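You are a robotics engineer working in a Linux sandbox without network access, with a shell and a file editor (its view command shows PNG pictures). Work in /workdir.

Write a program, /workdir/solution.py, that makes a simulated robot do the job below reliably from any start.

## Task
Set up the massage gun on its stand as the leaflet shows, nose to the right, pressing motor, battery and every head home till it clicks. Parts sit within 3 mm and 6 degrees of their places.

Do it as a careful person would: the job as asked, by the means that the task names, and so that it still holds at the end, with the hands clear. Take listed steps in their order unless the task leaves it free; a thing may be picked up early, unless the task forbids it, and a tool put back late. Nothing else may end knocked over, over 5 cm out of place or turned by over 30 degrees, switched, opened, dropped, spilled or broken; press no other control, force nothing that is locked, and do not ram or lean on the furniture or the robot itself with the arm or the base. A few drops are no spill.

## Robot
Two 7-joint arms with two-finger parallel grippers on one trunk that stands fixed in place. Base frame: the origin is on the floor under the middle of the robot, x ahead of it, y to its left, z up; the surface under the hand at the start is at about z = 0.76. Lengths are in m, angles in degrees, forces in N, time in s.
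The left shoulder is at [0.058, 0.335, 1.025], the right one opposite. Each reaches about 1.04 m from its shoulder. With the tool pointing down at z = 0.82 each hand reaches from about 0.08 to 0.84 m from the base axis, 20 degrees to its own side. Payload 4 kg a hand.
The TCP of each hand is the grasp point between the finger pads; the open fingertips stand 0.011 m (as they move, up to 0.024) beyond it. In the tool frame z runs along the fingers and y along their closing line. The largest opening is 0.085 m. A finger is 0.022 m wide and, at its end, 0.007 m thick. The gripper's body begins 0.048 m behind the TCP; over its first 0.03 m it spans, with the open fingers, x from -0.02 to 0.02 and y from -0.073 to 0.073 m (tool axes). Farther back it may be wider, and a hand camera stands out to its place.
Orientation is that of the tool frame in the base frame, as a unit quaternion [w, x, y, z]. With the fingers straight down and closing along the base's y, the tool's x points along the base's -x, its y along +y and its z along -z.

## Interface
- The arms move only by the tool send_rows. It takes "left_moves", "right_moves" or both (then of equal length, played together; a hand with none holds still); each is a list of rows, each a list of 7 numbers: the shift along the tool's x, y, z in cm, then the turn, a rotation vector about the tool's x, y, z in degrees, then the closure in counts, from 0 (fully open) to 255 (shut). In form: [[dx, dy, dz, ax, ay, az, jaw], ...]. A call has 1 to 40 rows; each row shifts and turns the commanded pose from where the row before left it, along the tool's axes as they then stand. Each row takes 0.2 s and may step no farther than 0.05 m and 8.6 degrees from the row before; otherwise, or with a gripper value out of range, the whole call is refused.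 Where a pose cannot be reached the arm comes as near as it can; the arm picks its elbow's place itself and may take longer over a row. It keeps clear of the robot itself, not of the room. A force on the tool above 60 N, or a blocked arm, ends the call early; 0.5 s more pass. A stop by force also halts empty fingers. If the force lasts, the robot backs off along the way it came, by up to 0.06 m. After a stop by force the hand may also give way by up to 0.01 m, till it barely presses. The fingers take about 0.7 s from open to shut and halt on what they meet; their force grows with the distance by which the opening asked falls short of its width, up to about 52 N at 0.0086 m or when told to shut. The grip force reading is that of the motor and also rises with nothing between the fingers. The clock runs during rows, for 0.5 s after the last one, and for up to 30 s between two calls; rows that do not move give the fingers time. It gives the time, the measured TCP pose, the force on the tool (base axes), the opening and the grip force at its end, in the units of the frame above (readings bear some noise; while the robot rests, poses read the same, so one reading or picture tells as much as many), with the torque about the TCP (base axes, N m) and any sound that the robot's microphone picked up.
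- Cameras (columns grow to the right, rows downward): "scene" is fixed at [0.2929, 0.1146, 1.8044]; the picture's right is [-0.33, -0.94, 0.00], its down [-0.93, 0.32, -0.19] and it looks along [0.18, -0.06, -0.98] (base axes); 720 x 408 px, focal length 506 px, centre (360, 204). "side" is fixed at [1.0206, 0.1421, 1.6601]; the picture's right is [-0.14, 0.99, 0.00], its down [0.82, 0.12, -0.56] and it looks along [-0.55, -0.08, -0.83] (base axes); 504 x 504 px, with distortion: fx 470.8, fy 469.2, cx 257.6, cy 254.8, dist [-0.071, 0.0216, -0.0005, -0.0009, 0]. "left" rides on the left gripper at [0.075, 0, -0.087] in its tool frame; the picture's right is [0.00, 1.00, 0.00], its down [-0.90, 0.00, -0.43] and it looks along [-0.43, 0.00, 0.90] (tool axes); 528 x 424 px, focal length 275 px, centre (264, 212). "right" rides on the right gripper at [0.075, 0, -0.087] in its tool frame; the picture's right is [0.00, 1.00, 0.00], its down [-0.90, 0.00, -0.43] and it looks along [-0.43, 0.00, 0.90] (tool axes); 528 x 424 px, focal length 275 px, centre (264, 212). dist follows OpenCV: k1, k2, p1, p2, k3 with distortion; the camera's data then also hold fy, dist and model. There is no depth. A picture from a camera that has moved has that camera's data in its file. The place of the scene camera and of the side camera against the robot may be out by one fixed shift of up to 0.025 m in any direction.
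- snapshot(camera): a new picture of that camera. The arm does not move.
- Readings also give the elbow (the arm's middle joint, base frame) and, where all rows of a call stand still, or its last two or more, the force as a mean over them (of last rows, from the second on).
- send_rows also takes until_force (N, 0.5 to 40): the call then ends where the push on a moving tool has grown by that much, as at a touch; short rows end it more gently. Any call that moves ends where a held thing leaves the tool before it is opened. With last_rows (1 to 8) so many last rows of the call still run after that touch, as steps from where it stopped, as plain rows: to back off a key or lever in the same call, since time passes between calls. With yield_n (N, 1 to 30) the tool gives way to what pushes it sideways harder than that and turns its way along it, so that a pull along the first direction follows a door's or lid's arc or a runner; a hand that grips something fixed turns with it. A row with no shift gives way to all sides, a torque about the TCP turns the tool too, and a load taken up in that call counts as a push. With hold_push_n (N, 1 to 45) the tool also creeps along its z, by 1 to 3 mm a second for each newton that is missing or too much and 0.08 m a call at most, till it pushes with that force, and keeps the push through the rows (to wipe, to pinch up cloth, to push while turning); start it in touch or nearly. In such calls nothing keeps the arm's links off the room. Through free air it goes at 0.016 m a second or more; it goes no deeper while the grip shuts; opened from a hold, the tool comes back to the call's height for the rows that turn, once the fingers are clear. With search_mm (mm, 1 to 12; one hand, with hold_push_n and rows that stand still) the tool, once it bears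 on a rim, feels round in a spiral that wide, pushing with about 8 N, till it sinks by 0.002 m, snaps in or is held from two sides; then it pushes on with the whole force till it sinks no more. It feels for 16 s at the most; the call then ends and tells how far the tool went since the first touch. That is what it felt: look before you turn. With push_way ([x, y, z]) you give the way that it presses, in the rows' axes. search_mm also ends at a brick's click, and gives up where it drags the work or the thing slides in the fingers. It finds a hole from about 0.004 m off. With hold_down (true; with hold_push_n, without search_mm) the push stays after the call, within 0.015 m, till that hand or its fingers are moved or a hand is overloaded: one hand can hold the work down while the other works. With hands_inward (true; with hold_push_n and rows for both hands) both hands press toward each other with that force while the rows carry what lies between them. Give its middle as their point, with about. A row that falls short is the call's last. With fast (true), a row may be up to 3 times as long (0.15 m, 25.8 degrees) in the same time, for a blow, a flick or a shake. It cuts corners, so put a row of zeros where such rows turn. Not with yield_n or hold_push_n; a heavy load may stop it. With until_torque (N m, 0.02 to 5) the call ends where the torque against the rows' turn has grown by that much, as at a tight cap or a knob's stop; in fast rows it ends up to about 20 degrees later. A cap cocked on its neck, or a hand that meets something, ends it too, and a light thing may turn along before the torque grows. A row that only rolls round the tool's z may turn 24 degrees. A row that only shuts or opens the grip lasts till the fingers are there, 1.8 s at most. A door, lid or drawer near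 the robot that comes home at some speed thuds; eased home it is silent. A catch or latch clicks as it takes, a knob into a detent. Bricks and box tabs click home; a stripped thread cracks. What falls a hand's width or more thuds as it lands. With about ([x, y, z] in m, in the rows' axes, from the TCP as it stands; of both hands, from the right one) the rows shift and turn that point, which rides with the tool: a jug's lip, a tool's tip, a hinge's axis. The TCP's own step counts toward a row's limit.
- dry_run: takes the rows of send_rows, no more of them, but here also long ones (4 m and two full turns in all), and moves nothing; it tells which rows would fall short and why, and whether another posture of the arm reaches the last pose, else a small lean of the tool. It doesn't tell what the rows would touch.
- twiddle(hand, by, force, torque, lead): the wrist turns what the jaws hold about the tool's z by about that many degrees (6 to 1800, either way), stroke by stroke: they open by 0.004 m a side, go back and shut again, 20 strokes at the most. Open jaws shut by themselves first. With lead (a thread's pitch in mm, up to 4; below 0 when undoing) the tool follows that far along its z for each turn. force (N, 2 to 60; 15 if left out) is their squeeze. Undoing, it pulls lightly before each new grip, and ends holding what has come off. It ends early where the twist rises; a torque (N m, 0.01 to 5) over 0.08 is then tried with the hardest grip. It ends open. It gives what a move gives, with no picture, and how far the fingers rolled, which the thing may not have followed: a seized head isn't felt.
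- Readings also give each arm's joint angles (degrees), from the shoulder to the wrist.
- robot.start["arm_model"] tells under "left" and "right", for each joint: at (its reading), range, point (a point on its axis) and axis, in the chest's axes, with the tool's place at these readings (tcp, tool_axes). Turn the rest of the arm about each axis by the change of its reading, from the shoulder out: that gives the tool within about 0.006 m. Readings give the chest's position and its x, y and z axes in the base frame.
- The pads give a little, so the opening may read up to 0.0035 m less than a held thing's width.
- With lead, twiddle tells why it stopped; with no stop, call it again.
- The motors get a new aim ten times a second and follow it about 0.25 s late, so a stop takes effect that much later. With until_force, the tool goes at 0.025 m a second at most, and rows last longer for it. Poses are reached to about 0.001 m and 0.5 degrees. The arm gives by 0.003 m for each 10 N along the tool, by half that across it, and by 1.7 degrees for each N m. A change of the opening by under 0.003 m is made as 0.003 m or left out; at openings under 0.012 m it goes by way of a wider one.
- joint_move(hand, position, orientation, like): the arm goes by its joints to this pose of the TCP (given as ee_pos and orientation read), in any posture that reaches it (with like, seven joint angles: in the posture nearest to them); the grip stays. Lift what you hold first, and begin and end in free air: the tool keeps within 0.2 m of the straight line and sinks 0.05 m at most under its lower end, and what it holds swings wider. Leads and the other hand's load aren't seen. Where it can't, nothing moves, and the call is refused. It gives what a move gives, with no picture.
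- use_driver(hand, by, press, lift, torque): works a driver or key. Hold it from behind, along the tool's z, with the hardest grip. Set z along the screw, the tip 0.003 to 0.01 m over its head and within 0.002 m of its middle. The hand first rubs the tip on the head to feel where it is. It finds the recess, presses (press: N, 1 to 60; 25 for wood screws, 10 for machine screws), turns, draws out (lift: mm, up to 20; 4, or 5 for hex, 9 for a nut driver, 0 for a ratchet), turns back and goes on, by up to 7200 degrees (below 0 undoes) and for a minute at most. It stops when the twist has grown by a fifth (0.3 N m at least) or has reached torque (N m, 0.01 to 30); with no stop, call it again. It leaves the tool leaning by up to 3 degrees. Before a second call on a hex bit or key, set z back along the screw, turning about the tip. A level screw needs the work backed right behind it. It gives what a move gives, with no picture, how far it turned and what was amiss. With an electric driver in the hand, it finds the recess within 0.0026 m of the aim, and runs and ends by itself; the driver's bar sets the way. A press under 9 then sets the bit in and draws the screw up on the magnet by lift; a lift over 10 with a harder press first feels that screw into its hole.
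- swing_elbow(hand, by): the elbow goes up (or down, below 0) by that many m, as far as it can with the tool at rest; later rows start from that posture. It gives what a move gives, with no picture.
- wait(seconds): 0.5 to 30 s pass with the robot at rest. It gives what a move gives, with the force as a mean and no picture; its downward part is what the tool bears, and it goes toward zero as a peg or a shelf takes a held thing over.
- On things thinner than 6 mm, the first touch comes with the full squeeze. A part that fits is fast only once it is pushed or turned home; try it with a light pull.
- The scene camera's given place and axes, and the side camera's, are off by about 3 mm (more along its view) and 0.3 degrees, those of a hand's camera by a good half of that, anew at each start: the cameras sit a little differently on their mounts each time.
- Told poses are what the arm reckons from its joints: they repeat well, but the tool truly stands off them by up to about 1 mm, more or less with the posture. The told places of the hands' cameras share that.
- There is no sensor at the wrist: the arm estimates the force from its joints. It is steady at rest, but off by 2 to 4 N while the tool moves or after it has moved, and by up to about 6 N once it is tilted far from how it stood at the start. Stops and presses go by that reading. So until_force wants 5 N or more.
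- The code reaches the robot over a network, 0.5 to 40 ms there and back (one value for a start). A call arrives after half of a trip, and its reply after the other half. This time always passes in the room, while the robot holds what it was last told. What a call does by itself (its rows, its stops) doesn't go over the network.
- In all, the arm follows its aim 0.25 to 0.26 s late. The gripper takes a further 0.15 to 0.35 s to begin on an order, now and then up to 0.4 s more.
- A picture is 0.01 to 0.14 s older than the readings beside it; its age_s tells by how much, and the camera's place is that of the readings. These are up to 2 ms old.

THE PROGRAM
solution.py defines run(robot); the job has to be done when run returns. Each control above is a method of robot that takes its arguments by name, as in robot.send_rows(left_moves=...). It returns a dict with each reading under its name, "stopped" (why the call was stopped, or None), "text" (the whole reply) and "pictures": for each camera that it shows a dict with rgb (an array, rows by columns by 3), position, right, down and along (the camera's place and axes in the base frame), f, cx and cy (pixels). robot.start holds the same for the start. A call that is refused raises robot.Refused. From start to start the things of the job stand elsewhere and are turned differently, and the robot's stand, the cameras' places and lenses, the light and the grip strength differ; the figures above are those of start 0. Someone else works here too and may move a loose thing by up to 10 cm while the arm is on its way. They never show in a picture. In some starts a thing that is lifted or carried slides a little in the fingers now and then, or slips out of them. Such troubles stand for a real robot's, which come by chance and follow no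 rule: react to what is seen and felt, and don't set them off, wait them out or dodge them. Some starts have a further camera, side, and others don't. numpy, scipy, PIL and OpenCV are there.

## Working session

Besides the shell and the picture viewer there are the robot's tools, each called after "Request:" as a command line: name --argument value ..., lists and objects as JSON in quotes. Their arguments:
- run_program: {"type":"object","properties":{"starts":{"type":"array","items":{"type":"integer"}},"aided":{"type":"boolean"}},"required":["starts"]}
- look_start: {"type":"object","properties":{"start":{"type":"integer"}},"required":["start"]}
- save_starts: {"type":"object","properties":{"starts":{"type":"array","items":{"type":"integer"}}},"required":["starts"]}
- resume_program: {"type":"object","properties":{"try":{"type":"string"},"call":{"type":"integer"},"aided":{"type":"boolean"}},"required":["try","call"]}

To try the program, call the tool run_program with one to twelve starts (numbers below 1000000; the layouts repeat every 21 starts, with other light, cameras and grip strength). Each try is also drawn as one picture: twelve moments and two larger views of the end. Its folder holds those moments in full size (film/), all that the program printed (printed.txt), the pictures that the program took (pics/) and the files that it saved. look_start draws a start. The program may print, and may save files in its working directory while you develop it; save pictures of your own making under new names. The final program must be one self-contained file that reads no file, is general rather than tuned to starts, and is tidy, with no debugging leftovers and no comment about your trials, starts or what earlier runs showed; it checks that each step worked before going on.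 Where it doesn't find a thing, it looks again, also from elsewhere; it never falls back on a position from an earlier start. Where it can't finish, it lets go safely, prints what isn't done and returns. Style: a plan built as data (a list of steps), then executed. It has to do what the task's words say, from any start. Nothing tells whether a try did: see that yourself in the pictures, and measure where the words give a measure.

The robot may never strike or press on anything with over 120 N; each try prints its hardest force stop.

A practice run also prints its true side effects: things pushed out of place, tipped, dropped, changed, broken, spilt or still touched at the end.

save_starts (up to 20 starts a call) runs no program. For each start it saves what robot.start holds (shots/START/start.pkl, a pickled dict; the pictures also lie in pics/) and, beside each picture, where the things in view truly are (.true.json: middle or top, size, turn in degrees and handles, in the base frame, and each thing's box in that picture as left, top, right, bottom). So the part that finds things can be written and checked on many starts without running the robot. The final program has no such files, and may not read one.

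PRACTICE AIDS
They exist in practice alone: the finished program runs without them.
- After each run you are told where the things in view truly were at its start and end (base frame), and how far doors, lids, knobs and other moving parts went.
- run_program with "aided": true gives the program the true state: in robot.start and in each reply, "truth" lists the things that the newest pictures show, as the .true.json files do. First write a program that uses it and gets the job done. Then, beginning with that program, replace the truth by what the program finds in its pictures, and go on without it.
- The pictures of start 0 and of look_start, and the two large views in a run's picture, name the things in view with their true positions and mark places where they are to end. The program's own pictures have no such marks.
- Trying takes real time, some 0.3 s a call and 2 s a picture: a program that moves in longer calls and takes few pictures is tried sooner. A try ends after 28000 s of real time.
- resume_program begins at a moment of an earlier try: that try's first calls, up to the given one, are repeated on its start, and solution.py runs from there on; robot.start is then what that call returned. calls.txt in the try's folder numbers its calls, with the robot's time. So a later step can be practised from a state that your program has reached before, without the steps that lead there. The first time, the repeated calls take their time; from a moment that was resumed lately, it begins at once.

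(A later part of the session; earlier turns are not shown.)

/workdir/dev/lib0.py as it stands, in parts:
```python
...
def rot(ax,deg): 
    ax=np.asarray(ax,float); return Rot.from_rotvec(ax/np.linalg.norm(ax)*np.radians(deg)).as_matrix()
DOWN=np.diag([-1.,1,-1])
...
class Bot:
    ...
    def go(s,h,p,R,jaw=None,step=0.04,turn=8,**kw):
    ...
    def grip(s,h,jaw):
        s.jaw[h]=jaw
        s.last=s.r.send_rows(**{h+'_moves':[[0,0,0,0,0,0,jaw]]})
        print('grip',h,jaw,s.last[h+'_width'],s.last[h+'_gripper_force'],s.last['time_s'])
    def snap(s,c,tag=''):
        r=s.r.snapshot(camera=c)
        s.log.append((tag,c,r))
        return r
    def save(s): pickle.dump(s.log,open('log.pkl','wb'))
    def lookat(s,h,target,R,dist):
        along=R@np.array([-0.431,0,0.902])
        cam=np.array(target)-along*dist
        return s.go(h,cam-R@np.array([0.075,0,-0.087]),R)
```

```bash
cd /workdir; ls -R runs/004_start17; head -30 runs/004_start17/printed.txt | cut -c1-400; cat runs/004_start17/calls.txt | head -20; python3 -c "
import pickle,cv2,numpy as np
L=pickle.load(open('runs/004_start17/log.pkl','rb'))
ims=[r['pictures'][c]['rgb'][::-1,::-1,::-1] for t,c,r in L]
cv2.imwrite('v/a.png',cv2.resize(np.vstack([np.hstack(ims[0:2]),np.hstack([ims[2],ims[6]])]),None,fx=1.7,fy=1.7,interpolation=cv2.INTER_CUBIC))
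cv2.imwrite('v/b.png',cv2.resize(np.vstack([np.hstack(ims[3:5]),np.hstack([ims[5],ims[9]])]),None,fx=1.7,fy=1.7,interpolation=cv2.INTER_CUBIC))
print(L[0][2]['truth'])
"
```

```text
runs/004_start17:
calls.txt
film
film.png
log.pkl
pics
printed.txt
solution.py

runs/004_start17/film:
00_0s.png
01_0s.png
02_6s.png
03_6s.png
04_12s.png
05_12s.png
06_17s.png
07_17s.png
08_23s.png
09_23s.png
10_25s.png
11_25s.png

runs/004_start17/pics:
000_left.json
000_left.png
000_right.json
000_right.png
000_scene.json
000_scene.png
000_side.json
000_side.png
004_left.json
004_left.png
007_left.json
007_left.png
009_left.json
009_left.png
011_left.json
011_left.png
013_left.json
013_left.png
016_left.json
016_left.png
018_left.json
018_left.png
022_left.json
022_left.png
024_left.json
024_left.png
026_left.json
026_left.png
028_left.json
028_left.png
030_left.json
030_left.png
033_left.json
033_left.png
035_left.json
035_left.png
dict_keys(['stopped', 'text', 'time_s', 'left_ee_pos', 'left_orientation', 'left_contact_force', 'left_moment', 'left_width', 'left_gripper_force', 'left_joint angles', 'left_elbow', 'right_ee_pos', 'right_orientation', 'right_contact_force', 'right_moment', 'right_width', 'right_gripper_force', 'right_joint angles', 'right_elbow', 'chest position', 'chest axes', 'truth', 'pictures', 'arm_model'])
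go right [ 0.45 -0.3   1.05] err [-0.1 -0.9 -0.1] [ 0.3438  0.1146 -0.1146] None t 1.4 F [0.5, -1.6, 0.4] q [-30.4, 17.0, -45.5, 91.2, 12.0, 77.0, 163.4] []
time_s: 1.4
left_ee_pos: [0.4758, 0.2621, 1.0248]
left_orientation: [0.0, 0.0, 1.0, 0.0]
left_contact_force: [0.7, 0.6, -0.4]
left_moment: [-0.1, 0.1, -0.11]
left_width: 0.0852
left_gripper_force: 0.0
left_joint angles: [-7.1, 18.4, -22.2, 89.9, 7.2, 73.2, 163.9]
left_elbow: [0.1891, 0.3521, 1.4251]
right_ee_pos: [0.4499, -0.3009, 1.0499]
right_orientation: [-0.001, 0.001, 1.0, 0.003]
right_contact_force: [0.5, -1.6, 0.4]
right_moment: [0.18, 0.22, -0.11]
right_width: 0.0852
right_gripper_force: 0.1
right_joint angles: [-30.4, 17.0, -45.5, 91.2, 12.0, 77.0, 163.4]
right_elbow: [0.158, -0.396, 1.429]
right joints allow a turn about the tool's z of: [350.0, -60.0]
chest position: [0.0, -0.0001, 1.0248]
chest axes: [[1.0, 0.0, 0.0], [0.0, 1.0, 0.0], [0.0, 0.0, 1.0]]
dict_keys(['stopped', 'text', 'time_s', 'left_ee_pos', 'left_orientation', 'left_contact_force', 'left_moment', 'left_width', 'left_gripper_force', 'left_joint angles', 'left_elbow', 'right_ee_pos', 'right_orientation', 'right_contact_force', 'right_moment', 'right_width', 'right_gripper_force', 'right_joint angles', 'right_elbow', "right joints allow a turn about the tool's z of", 'chest position
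go left [0.55 0.2  1.05] err [-0.1  0.  -0.4] [ 0.0392  0.1219 -0.1077] None t 3.0 F [-1.2, -0.5, -2.0] q [7.2, 7.1, -18.5, 112.9, 39.6, 28.7, 125.4] []
go left [0.6738 0.167  0.9792] err [0.4136 0.     1.0148] [ 0.1469  0.1219 -0.0685] None t 4.3 F [-0.6, 1.7, -1.9] q [15.0, 27.4, -9.1, 98.2, 48.9, 24.0, 118.5] []
taken dict_keys(['stopped', 'text', 'taken', 'truth', 'pictures'])
go left [0.7969 0.27   0.9937] err [ 0.6181  0.4    -0.2528] [-0.1077 -0.1327 -0.0392] None t 5.8 F [-1.0, 0.7, -1.9] q [-7.0, 39.7, -23.9, 76.3, 39.3, 30.7, 145.7] []
go left [0.7969 0.07   0.9937] err [-0.1819  0.9     0.4472] [ 0.0685 -0.2403  0.1469] None t 7.5 F [-0.6, 0.5, 0.0] q [18.1, 46.0, -16.6, 62.0, 44.1, 43.0, 128.8] []
go left [0.7698 0.02   0.907 ] err [-0.9134 -1.2     0.396 ] [-0.1997  0.0929  0.3024] None t 8.8 F [1.2, -0.5, 0.3] q [21.5, 55.1, -19.5, 54.5, 39.9, 50.7, 130.4] []
go left [0.7698 0.12   0.907 ] err [ 1.4866 -0.7    -1.704 ] [ 0.0593  0.3438 -0.2213] None t 10.7 F [0.6, 0.4, -0.3] q [11.2, 49.5, -19.6, 66.9, 38.3, 42.1, 136.0] []
1 1.4 s send_rows
2 3.0 s send_rows
3 4.3 s send_rows
4 4.3 s snapshot
5 5.8 s send_rows
6 5.8 s snapshot
7 7.5 s send_rows
8 7.5 s snapshot
9 8.8 s send_rows
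10 8.8 s snapshot
11 10.7 s send_rows
12 10.7 s snapshot
13 11.9 s send_rows
14 11.9 s snapshot
15 13.2 s send_rows
16 13.2 s snapshot
17 15.3 s send_rows
18 17.1 s send_rows
19 17.1 s snapshot
20 18.2 s send_rows
[{'name': 'gun stand', 'centre': [0.561, -0.012, 0.79], 'size': [0.304, 0.144, 0.032], 'yaw': -91.0, 'tilt': 0, 'foot_top_z': [0.774, 0.806]}, {'name': 'gun handle', 'centre': [0.638, -0.338, 0.836], 'size': [0.042, 0.042, 0.124], 'yaw': 135.0, 'tilt': 0, 'foot_top_z': [0.774, 0.898]}, {'name': 'gun motor', 'centre': [0.512, 0.248, 0.819], 'size': [0.11, 0.052, 0.066], 'yaw': -91.0, 'tilt': 0, 'foot_top_z': [0.786, 0.852]}, {'name': 'spare battery', 'centre': [0.668, -0.261, 0.793], 'size': [0.038, 0.038, 0.072], 'yaw': -151.0, 'tilt': 90, 'foot_top_z': [0.774, 0.812]}, {'name': 'flat head', 'centre': [0.582, -0.222, 0.808], 'size': [0.038, 0.038, 0.056], 'yaw': -1.0, 'tilt': 0, 'foot_top_z': [0.78, 0.836]}, {'name': 'bullet head', 'centre': [0.542, -0.308, 0.786], 'size': [0.024, 0.024, 0.074], 'yaw': -95.0, 'tilt': 92, 'foot_top_z': [0.772, 0.799]}, {'name': 'fork head', 'centre': [0.504, -0.38, 0.771], 'size': [0.036, 0.024, 0.071], 'yaw': -12.0, 'tilt': 100, 'foot_top_z': [0.753, 0.789]}, {'name': 'wedge head', 'centre': [0.591, 0.278, 0.814], 'size': [0.034, 0.024, 0.068], 'yaw': -1.0, 'tilt': 0, 'foot_top_z': [0.78, 0.848]}, {'name': 'thumb head', 'centre': [0.664, 0.197, 0.814], 'size': [0.028, 0.024, 0.068], 'yaw': -1.0, 'tilt': 0, 'foot_top_z': [0.78, 0.848]}, {'name': 'cushion head', 'centre': [0.589, 0.198, 0.812], 'size': [0.036, 0.036, 0.064], 'yaw': -1.0, 'tilt': 0, 'foot_top_z': [0.78, 0.844]}, {'name': 'ball head', 'centre': [0.666, 0.277, 0.818], 'size': [0.046, 0.046, 0.076], 'yaw': -1.0, 'tilt': 0, 'foot_top_z': [0.78, 0.856]}, {'name': 'massage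 gun leaflet', 'centre': [0.845, 0.167, 0.893], 'size': [0.42, 0.193, 0.265], 'yaw': -88.0, 'tilt': 0, 'foot_top_z': [0.76, 1.025]}, {'name': 'drying board', 'centre': [0.586, -0.012, 0.779], 'size': [0.66, 0.22, 0.038], 'yaw': -91.0, 'tilt': 0, 'foot_top_z': [0.76, 0.798]}, {'name': 'grey latch tongue', 'centre': [0.723, -0.174, 0.904], 'moves': 'turns', 'axis': [0.0, -1.0, 0.0], 'pivot': [0.729, -0.174, 0.902], 'now': 0.0, 'shut_open': [0.0, 20.0]}, {'name': 'A-marked box front latch', 'centre': [0.733, -0.174, 0.911], 'handles': [[0.734, -0.174, 0.901]], 'moves': 'turns', 'axis': [0.0, -1.0, 0.0], 'pivot': [0.735, -0.174, 0.922], 'now': 165.0, 'shut_open': [0.0, 165.0]}, {'name': 'red gym shorts', 'centre': [0.602, 0.466, 0.79], 'corners': [[0.718, 0.405, 0.788], [0.683, 0.554, 0.771], [0.485, 0.521, 0.784], [0.484, 0.381, 0.772]], 'top_z': 0.863, 'own_corners': [[0.558, 0.353, 0.785], [0.531, 0.468, 0.761], [0.678, 0.502, 0.762], [0.578, 0.332, 0.767]], 'lies_open': 0.19, 'neck': [0.725, 0.431, 0.776]}]
```

View /workdir/v/a.png

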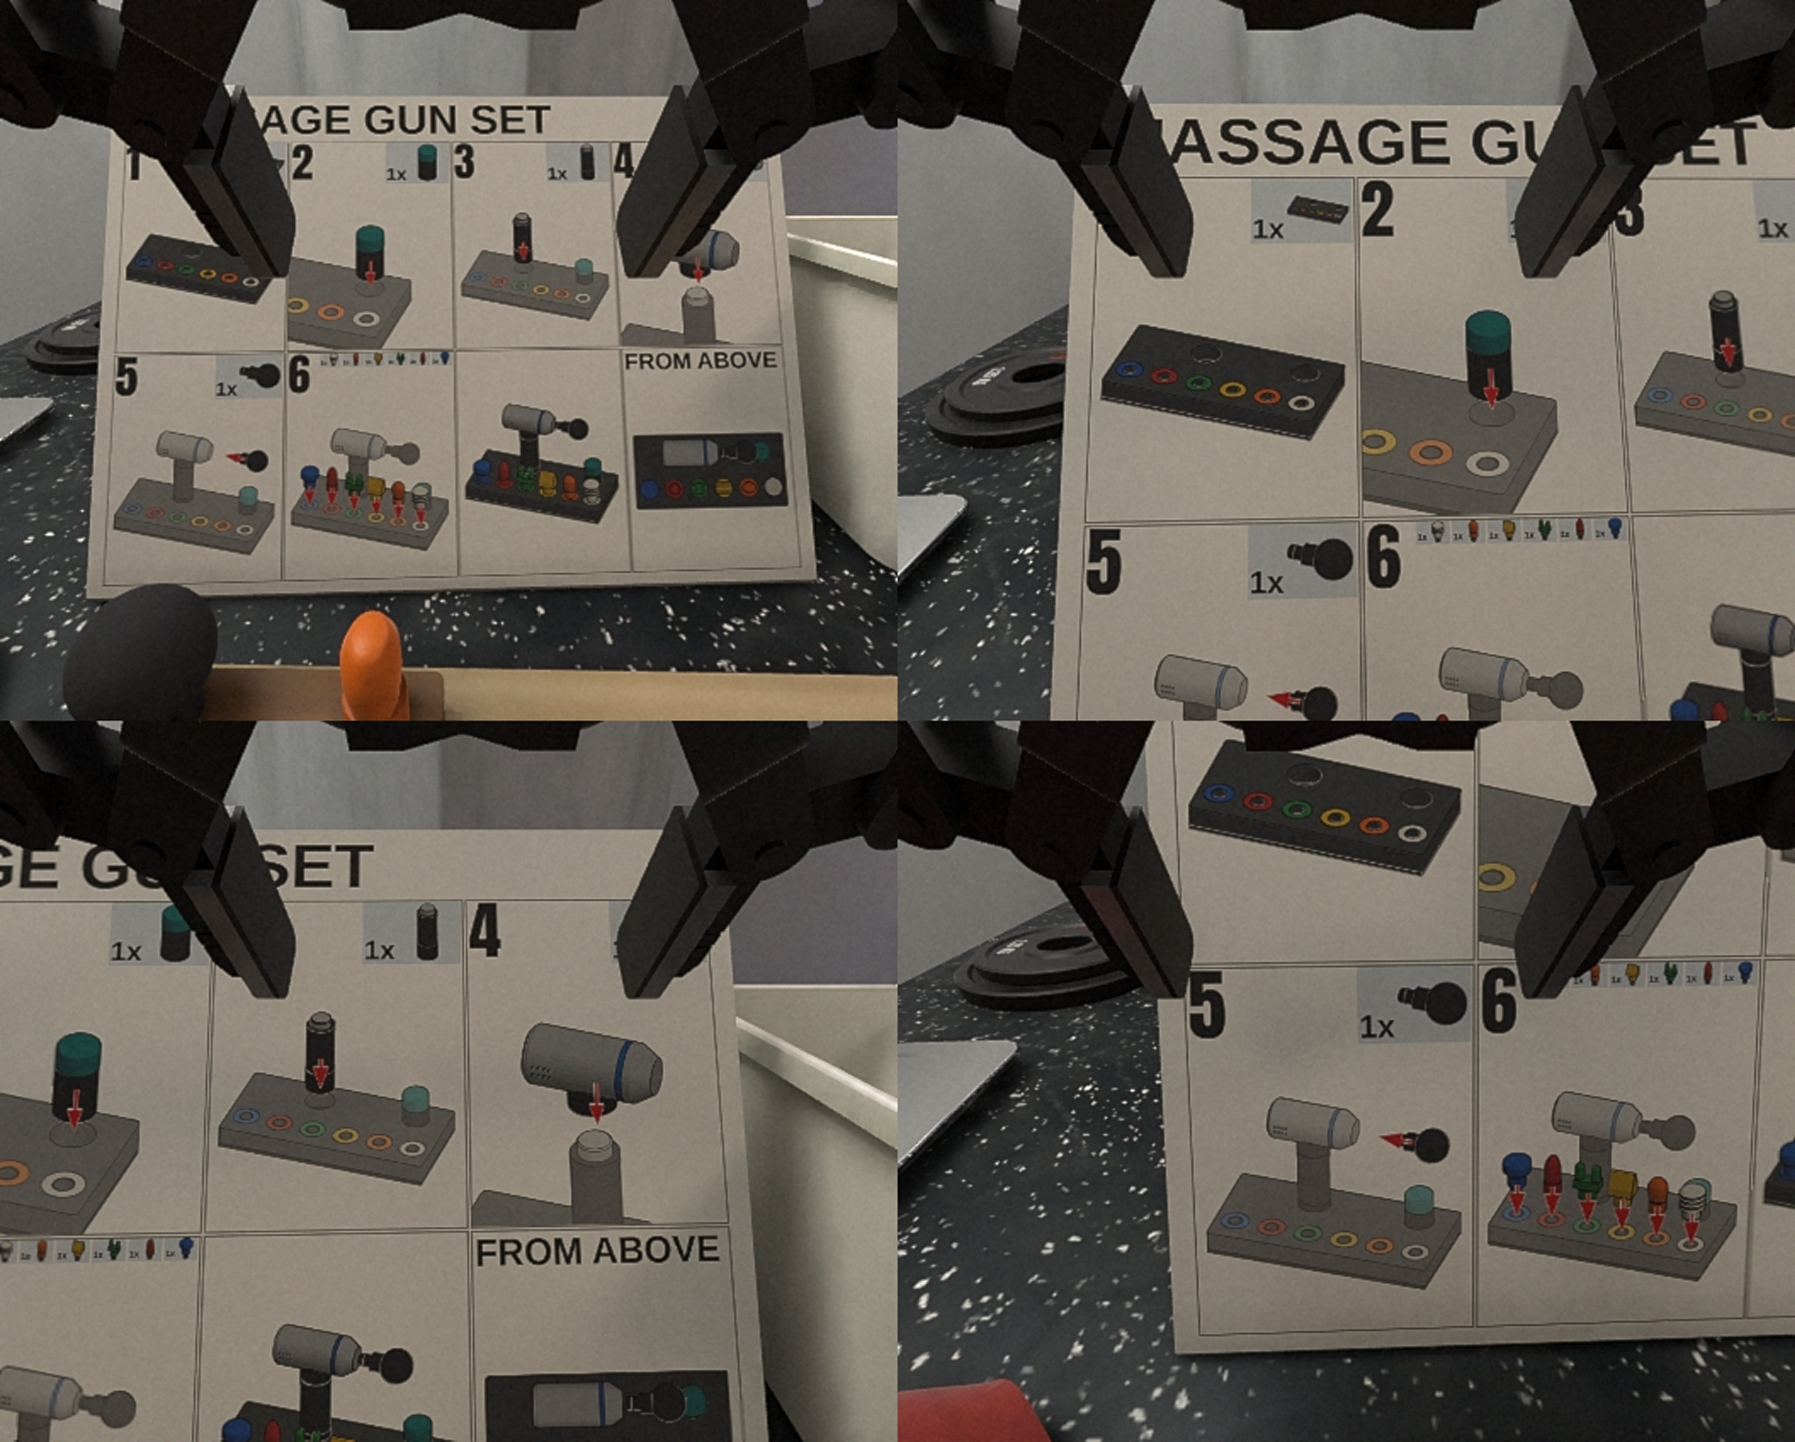

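View /workdir/v/b.png

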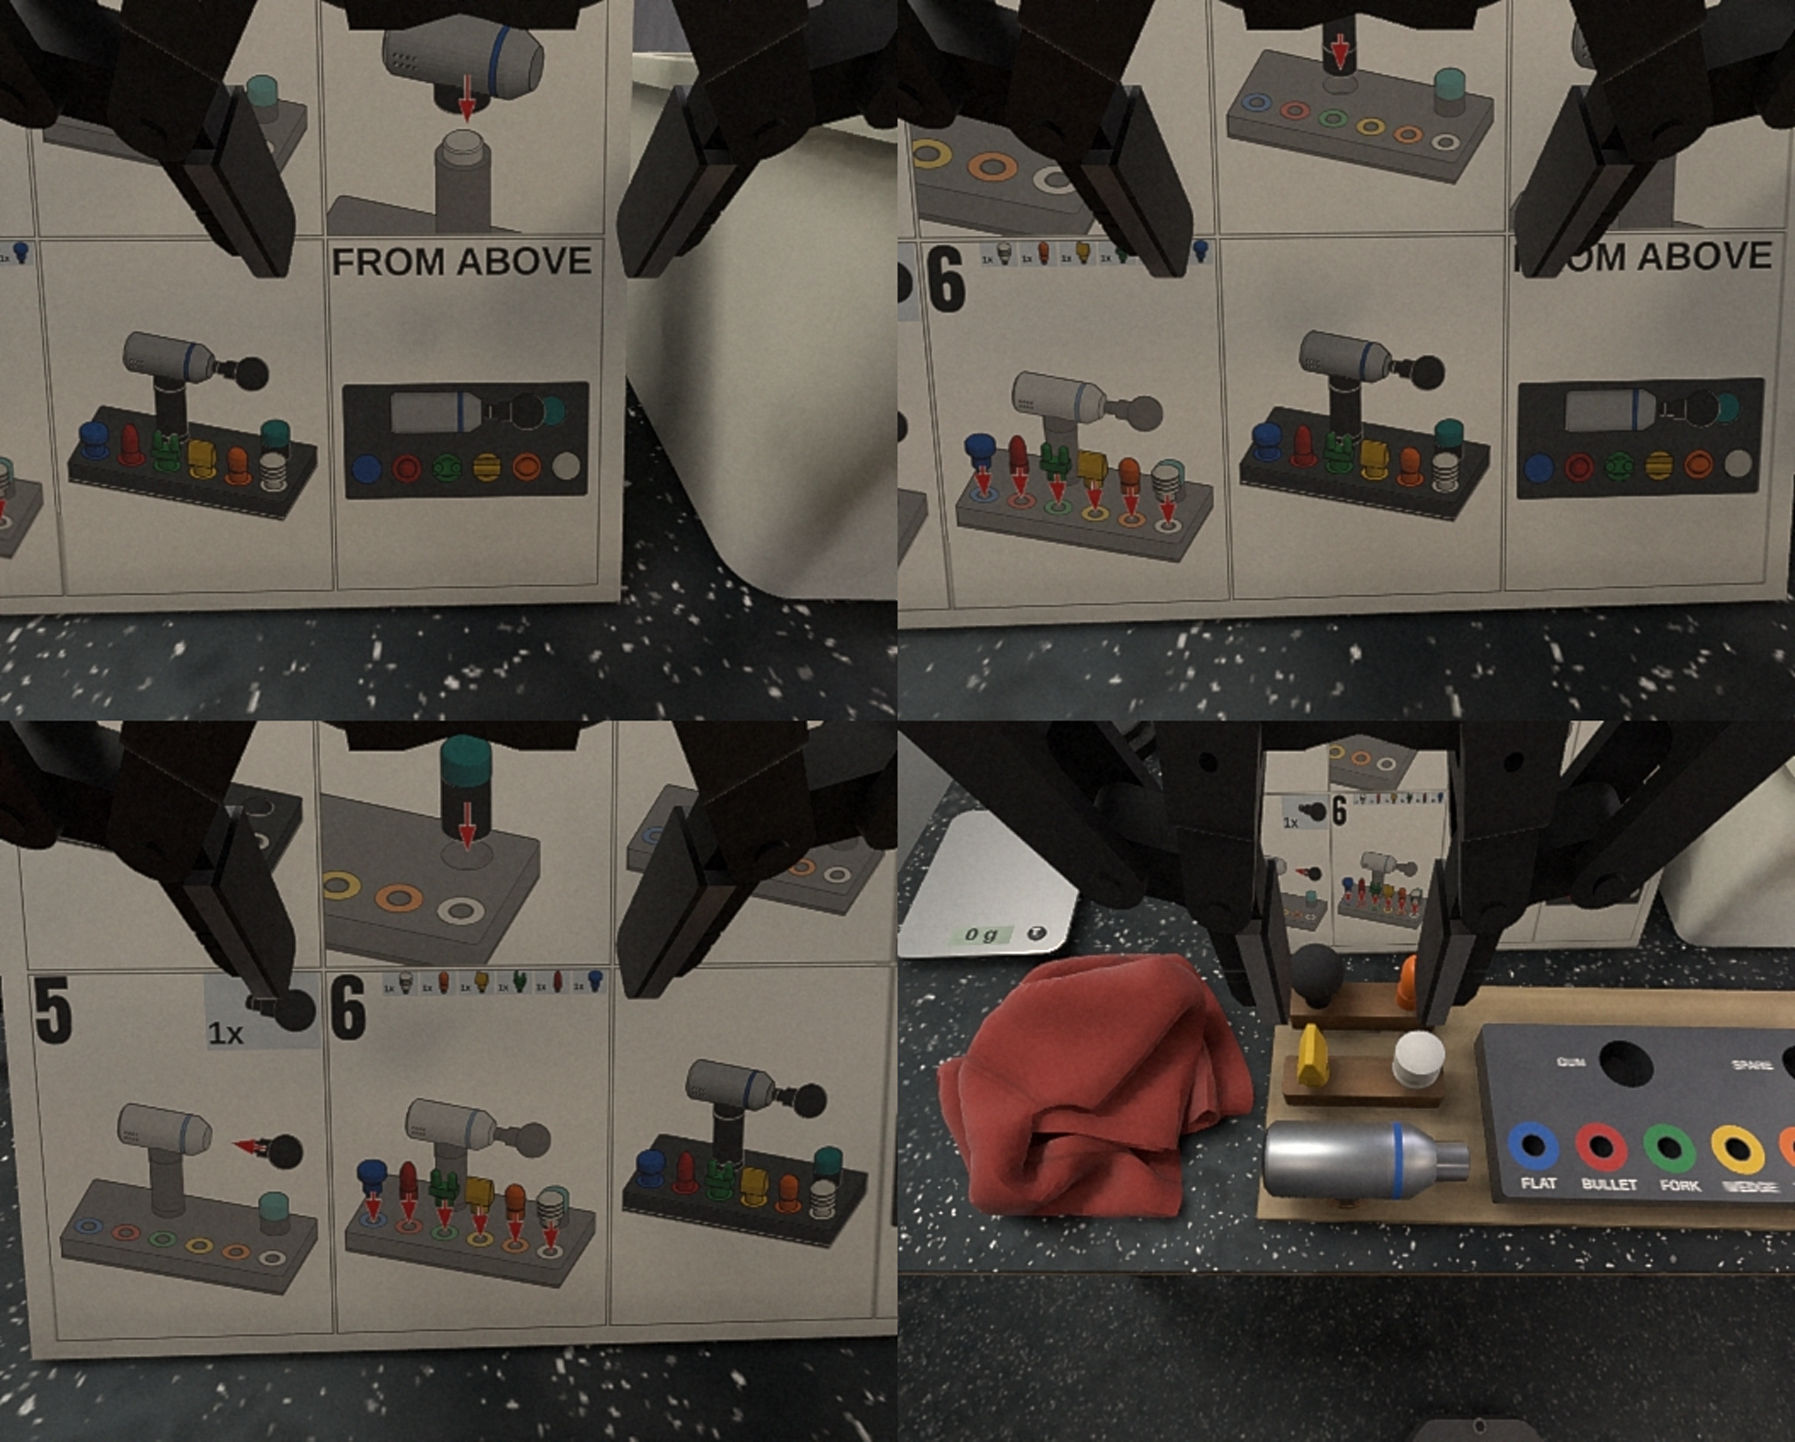

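```bash
cd /workdir; cat > dev/kin.py <<'E'
class Arm:
    def __init__(s,m,chest):
        s.at=np.radians(m['at']); s.lim=np.radians(m['range']); s.pt=np.array(m['point'])+chest
        s.ax=np.array(m['axis']); s.ax/=np.linalg.norm(s.ax,axis=1)[:,None]
        s.tcp=np.array(m['tcp'])+chest; s.R=Rot.from_matrix(np.array(m['tool_axes']).T).as_matrix()
    def fk(s,q):
        R=np.eye(3);t=np.zeros(3);P=[];A=[]
        for i in range(7):
            a=R@s.ax[i];p=R@s.pt[i]+t;P.append(p);A.append(a)
            Q=Rot.from_rotvec(a*(q[i]-s.at[i])).as_matrix()
            R=Q@R;t=Q@(t-p)+p
        return R@s.tcp+t,R@s.R,np.array(P),np.array(A)
    def ik(s,p,R,q,it=40):
        q=q.copy()
        for i in range(it):
            p1,R1,P,A=s.fk(q)
            e=np.r_[p-p1,0.3*Rot.from_matrix(R@R1.T).as_rotvec()]
            if np.linalg.norm(e)<2e-4: break
            J=np.vstack([np.cross(A,p1-P).T,0.3*A.T])
            dq=J.T@np.linalg.solve(J@J.T+1e-4*np.eye(6),e)
            dq*=min(1,0.3/np.abs(dq).max())
            q=np.clip(q+dq,s.lim[:,0],s.lim[:,1])
        return q,np.linalg.norm(e)
def frame(z,xhint):
    z=np.array(z,float);z/=np.linalg.norm(z);x=np.array(xhint,float);x-=z*(x@z);x/=np.linalg.norm(x)
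    return np.column_stack([x,np.cross(z,x),z])
E
cat > dev/e2.py <<'E'
def run(robot):
    b=Bot(robot)
    T={t['name']:t for t in robot.start['truth']}
    def jaw(w): return int(np.clip((0.0852-w)/0.000333,0,255))
    def look_pose(h,target,along,xhint,dist):
        C=frame(along,xhint)
        R=C@rot(Y,25.5)
        b.lookat(h,target,R,dist)
    def show(h,name,gz,R,w):
        o='left' if h=='right' else 'right'
        c=np.array(T[name]['centre']); 
        b.go(h,[c[0],c[1],0.98],R,jaw(w))
        b.go(h,[c[0],c[1],0.98],R)
        b.snap(h,name+' above')
        b.go(h,[c[0],c[1],gz],R,step=0.02)
        b.snap(h,name+' at')
        b.grip(h,255)
        b.snap(h,name+' held')
        b.go(h,[c[0],c[1],1.02],R,step=0.02)
        b.snap(h,name+' lifted')
        s=1 if h=='left' else -1
        P=np.array([0.5,0.08+s*0.05,1.06])
        b.go(h,P,R)
        b.snap(o,name+' side')
        if name[:4] in('fork','wedg','thum','gun '):
            b.go(h,P,rot(Z,45)@R); b.snap(o,name+' side45')
            b.go(h,P,rot(Z,90)@R); b.snap(o,name+' side90')
        if name=='gun motor':
            b.go(h,P+[0,0,0.05],rot(X,-50)@R); b.snap(o,name+' below')
        b.go(h,[c[0],c[1],1.02],R)
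        b.go(h,[c[0],c[1],gz+0.04],R)
        b.go(h,[c[0],c[1],gz+0.001],R,until_force=10)
        b.grip(h,jaw(w))
        b.go(h,[c[0],c[1],1.02],R)
    b.go('left',[0.4,0.4,1.1],DOWN)
    look_pose('left',[0.5,0.03,1.03],[0,-1,0],[-1,0,0],0.19)
    show('right','spare battery',0.835,DOWN,0.06)
    show('right','gun handle',0.875,DOWN,0.07)
    show('right','flat head',0.832,DOWN,0.06)
    show('right','fork head',0.843,rot(Z,90)@DOWN,0.06)
    b.go('right',[0.4,-0.3,1.1],DOWN)
    b.go('left',[0.5,0.35,1.1],DOWN)
    look_pose('right',[0.5,0.13,1.03],[0,1,0],[-1,0,0],0.19)
    show('left','wedge head',0.842,rot(Z,90)@DOWN,0.06)
    show('left','thumb head',0.840,DOWN,0.05)
    show('left','cushion head',0.838,DOWN,0.06)
    show('left','ball head',0.835,DOWN,0.07)
    show('left','gun motor',0.826,rot(Z,90)@DOWN,0.085)
    b.save()
E
cat dev/lib0.py dev/kin.py dev/e2.py > solution.py
```

```text
(no output)
```

Request:
run_program --starts '[15]' --aided true

```text
start 15: the program ran to its end; ended at 211 s after 171 calls; force stops 0; side effects: none; picture: runs/005_start15/film.png
truly, at the start (base frame, m): gun stand middle [0.57, 0.085, 0.79], turned -90.0 degrees; gun handle middle [0.51, -0.138, 0.836], turned 172.0 degrees; gun motor middle [0.517, 0.344, 0.819], turned -90.0 degrees; spare battery middle [0.667, -0.165, 0.81], turned -90.0 degrees; flat head middle [0.595, -0.125, 0.808], turned 0.0 degrees; bullet head middle [0.648, -0.232, 0.786], turned 161.0 degrees; fork head middle [0.515, -0.205, 0.815], turned 0.0 degrees; wedge head middle [0.595, 0.375, 0.814], turned 0.0 degrees; thumb head middle [0.67, 0.295, 0.814], turned 0.0 degrees; cushion head middle [0.595, 0.295, 0.812], turned 0.0 degrees; ball head middle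 [0.67, 0.375, 0.818], turned 0.0 degrees; grey latch tongue middle [0.723, -0.074, 0.904], turned to 0.0 degrees (shut 0.0, open 20.0); A-marked box front latch middle [0.733, -0.074, 0.911], turned to 165.0 degrees (shut 0.0, open 165.0); drying board middle [0.595, 0.085, 0.779], turned -90.0 degrees; red gym shorts middle [0.602, 0.566, 0.79], its own corners (two of the hem, then the upper outer ends) [[0.558, 0.453, 0.785], [0.531, 0.568, 0.761], [0.678, 0.602, 0.762], [0.578, 0.432, 0.767]], the middle of its top edge [0.725, 0.531, 0.776], 19% lying open
truly, at the end (base frame, m): gun stand middle [0.57, 0.085, 0.79], turned -90.0 degrees; gun handle middle [0.51, -0.138, 0.836], turned 172.0 degrees; gun motor middle [0.498, 0.372, 0.819], turned -77.0 degrees; spare battery middle [0.667, -0.164, 0.81], turned -90.0 degrees; flat head middle [0.594, -0.125, 0.808], turned 0.0 degrees; bullet head middle [0.648, -0.234, 0.786], turned -124.0 degrees; fork head middle [0.515, -0.205, 0.815], turned 0.0 degrees; wedge head middle [0.595, 0.375, 0.814], turned 0.0 degrees; thumb head middle [0.669, 0.295, 0.814], turned 0.0 degrees; cushion head middle [0.595, 0.295, 0.812], turned 0.0 degrees; ball head middle [0.671, 0.374, 0.818], turned 0.0 degrees; grey latch tongue middle [0.723, -0.074, 0.904], turned to 0.0 degrees (shut 0.0, open 20.0); A-marked box front latch middle [0.733, -0.074, 0.911], turned to 165.0 degrees (shut 0.0, open 165.0); drying board middle [0.595, 0.085, 0.779], turned -90.0 degrees; red gym shorts middle [0.602, 0.566, 0.79], its own corners (two of the hem, then the upper outer ends) [[0.558, 0.453, 0.785], [0.531, 0.568, 0.761], [0.678, 0.602, 0.762], [0.578, 0.432, 0.767]], the middle of its top edge [0.725, 0.531, 0.776], 19%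 lying open; massage gun leaflet middle [0.851, 0.331, 0.893], turned -92.0 degrees
truly, parts that move: grey latch tongue turns from 0 (shut) to 20 (open) degrees: 0 at the start, 0 to 0 on the way, 0 at the end; A-marked box front latch turns from 0 (shut) to 165 (open) degrees: 165 at the start, 165 to 165 on the way, 165 at the end; grey latch tongue turns from 0 (shut) to 20 (open) degrees: 0 at the start, 0 to 0 on the way, 0 at the end; grey latch tongue turns from 0 (shut) to 20 (open) degrees: 0 at the start, 0 to 0 on the way, 0 at the end
 -0.7] [ 0.1146 -0.1146  0.1146] None t 181.4 F [-0.4, 1.4, 1.2] q [-27.9, 66.5, -63.7, 63.4, 56.9, 79.3, 153.2] []
grip left 45 0.0709 0.0 182.5
go left [0.67  0.375 1.02 ] err [-0.3  0.   1.6] [0.     0.2292 0.    ] None t 184.2 F [-0.9, 1.4, -2.8] q [-22.0, 56.3, -67.4, 41.8, 51.5, 101.7, 163.1] []
go left [0.517 0.344 0.98 ] err [ 0.2  0.7 -0.8] [ 0.2429 -0.081   0.081 ] None t 187.1 F [0.0, -0.7, -1.2] q [-36.3, 34.8, -57.4, 88.1, 30.3, 73.8, 64.8] []
go left [0.517 0.344 0.98 ] err [-0.3 -0.4 -0.4] [-0.2431  0.081   0.    ] None t 187.8 F [0.5, -1.5, -1.2] q [-36.6, 34.9, -57.6, 87.9, 29.9, 74.0, 65.2] []
go left [0.517 0.344 0.826] err [ 0.8  0.2 -0.2] [ 0.081  -0.2429 -0.081 ] None t 190.0 F [-0.9, -0.7, -1.0] q [-31.4, 45.9, -48.0, 100.8, 42.2, 52.8, 55.3] []
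grip left 255 0.0515 49.4 192.1
go left [0.517 0.344 1.02 ] err [0.6 0.9 0.2] [-0.2429  0.4049 -0.081 ] None t 194.6 F [-1.4, -1.0, -7.3] q [-36.6, 33.1, -58.7, 82.4, 27.9, 80.4, 67.5] []
go left [0.5  0.13 1.06] err [ 0.1 -0.9 -1.5] [-0.081  -0.081  -0.3242] None t 196.4 F [-1.8, -1.6, -7.1] q [-5.9, 33.9, -56.4, 72.1, 27.6, 87.7, 43.7] []
go left [0.5  0.13 1.06] err [-16.9 -14.8   0.3] [-0.2043  0.7049 -5.9266] None t 198.2 F [-29.8, -13.4, -6.0] q [-0.8, 30.2, -47.6, 73.2, 21.1, 86.0, 6.7] []
go left [0.5  0.13 1.06] err [-38.2 -46.7   9.7] [ -8.7678   3.5763 -20.8812] stopped in row 6 (left hand): the arm was blocked; the commanded pose is now the measured one t 199.9 F [-2.2, -3.1, -4.0] q [1.5, 27.8, -40.3, 73.1, 8.2, 84.2, -18.0] []
go left [0.5  0.13 1.11] err [ 1.8  3.3 -0.7] [0.495  0.1956 0.803 ] None t 202.6 F [1.9, -0.8, -5.4] q [-47.1, 39.9, -75.0, 88.5, -9.3, 61.2, 75.2] []
go left [0.517 0.344 1.02 ] err [ 1.   0.4 -0.4] [-0.081   0.081  -0.3242] None t 204.6 F [-0.5, -0.4, -4.5] q [-34.1, 30.8, -52.9, 82.8, 24.5, 78.7, 70.6] []
go left [0.517 0.344 0.866] err [-0.6 -0.3  0.1] [-0.1621  0.      0.3242] None t 206.3 F [0.2, 1.0, -5.6] q [-30.9, 40.5, -46.4, 98.5, 34.3, 56.2, 61.3] []
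go left [0.517 0.344 0.827] err [-0.6  0.  15.9] [ 0.4862 -0.1621 -0.3242] stopped in row 1 (left hand): the force on the tool changed by as much as was asked; the commanded pose now lies on the row's line, as far along as the tool got t 208.2 F [-0.9, 0.3, -4.8] q [-29.4, 42.2, -44.2, 100.2, 36.7, 52.9, 59.7] []
grip left 0 0.0851 0.0 209.6
go left [0.517 0.344 1.02 ] err [-0.2 -0.7  0.3] [ 0.1621 -0.      0.1621] None t 211.1 F [-0.8, 1.3, -0.1] q [-33.5, 30.1, -51.8, 83.1, 23.9, 78.3, 70.5] []
```

```bash
cd /workdir; grep -E "^grip" runs/005_start15/printed.txt | tr '\n' ';'; python3 -c "
import pickle,cv2,numpy as np
L=pickle.load(open('runs/005_start15/log.pkl','rb'))
def lab(t,c,r,crop=None,k=1):
    im=r['pictures'][c]['rgb'][:,:,::-1].copy()
    im=(255*(im/255.)**0.7).astype(np.uint8)
    cv2.putText(im,t,(5,20),0,0.6,(0,255,255),2); return im
S=[lab(*l) for l in L if 'side' in l[0] or 'below' in l[0]]
print(len(S))
while len(S)%3: S.append(S[0]*0)
cv2.imwrite('v/a.png',np.vstack([np.hstack(S[i:i+3]) for i in range(0,9,3)]))
cv2.imwrite('v/b.png',np.vstack([np.hstack(S[i:i+3]) for i in range(9,len(S),3)]))
S=[lab(*l)[:,100:428] for l in L if 'lifted' in l[0]]
S.append(S[0]*0)
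cv2.imwrite('v/c.png',np.vstack([np.hstack(S[i:i+5]) for i in range(0,10,5)]))
"
```

```text
grip right 255 0.038 49.7 14.0;grip right 75 0.0601 0.2 25.1;grip right 255 0.0416 50.0 32.9;grip right 45 0.0709 0.1 47.2;grip right 255 0.0376 47.2 56.7;grip right 75 0.0597 0.1 68.8;grip right 255 0.0 39.6 76.3;grip right 75 0.0607 0.1 83.4;grip left 255 0.034 50.5 101.3;grip left 75 0.0604 0.1 117.1;grip left 255 0.0208 50.7 127.8;grip left 105 0.0505 0.0 143.5;grip left 255 0.036 50.9 150.9;grip left 75 0.0604 0.0 163.4;grip left 255 0.0446 49.2 171.1;grip left 45 0.0709 0.0 182.5;grip left 255 0.0515 49.4 192.1;grip left 0 0.0851 0.0 209.6;20
```

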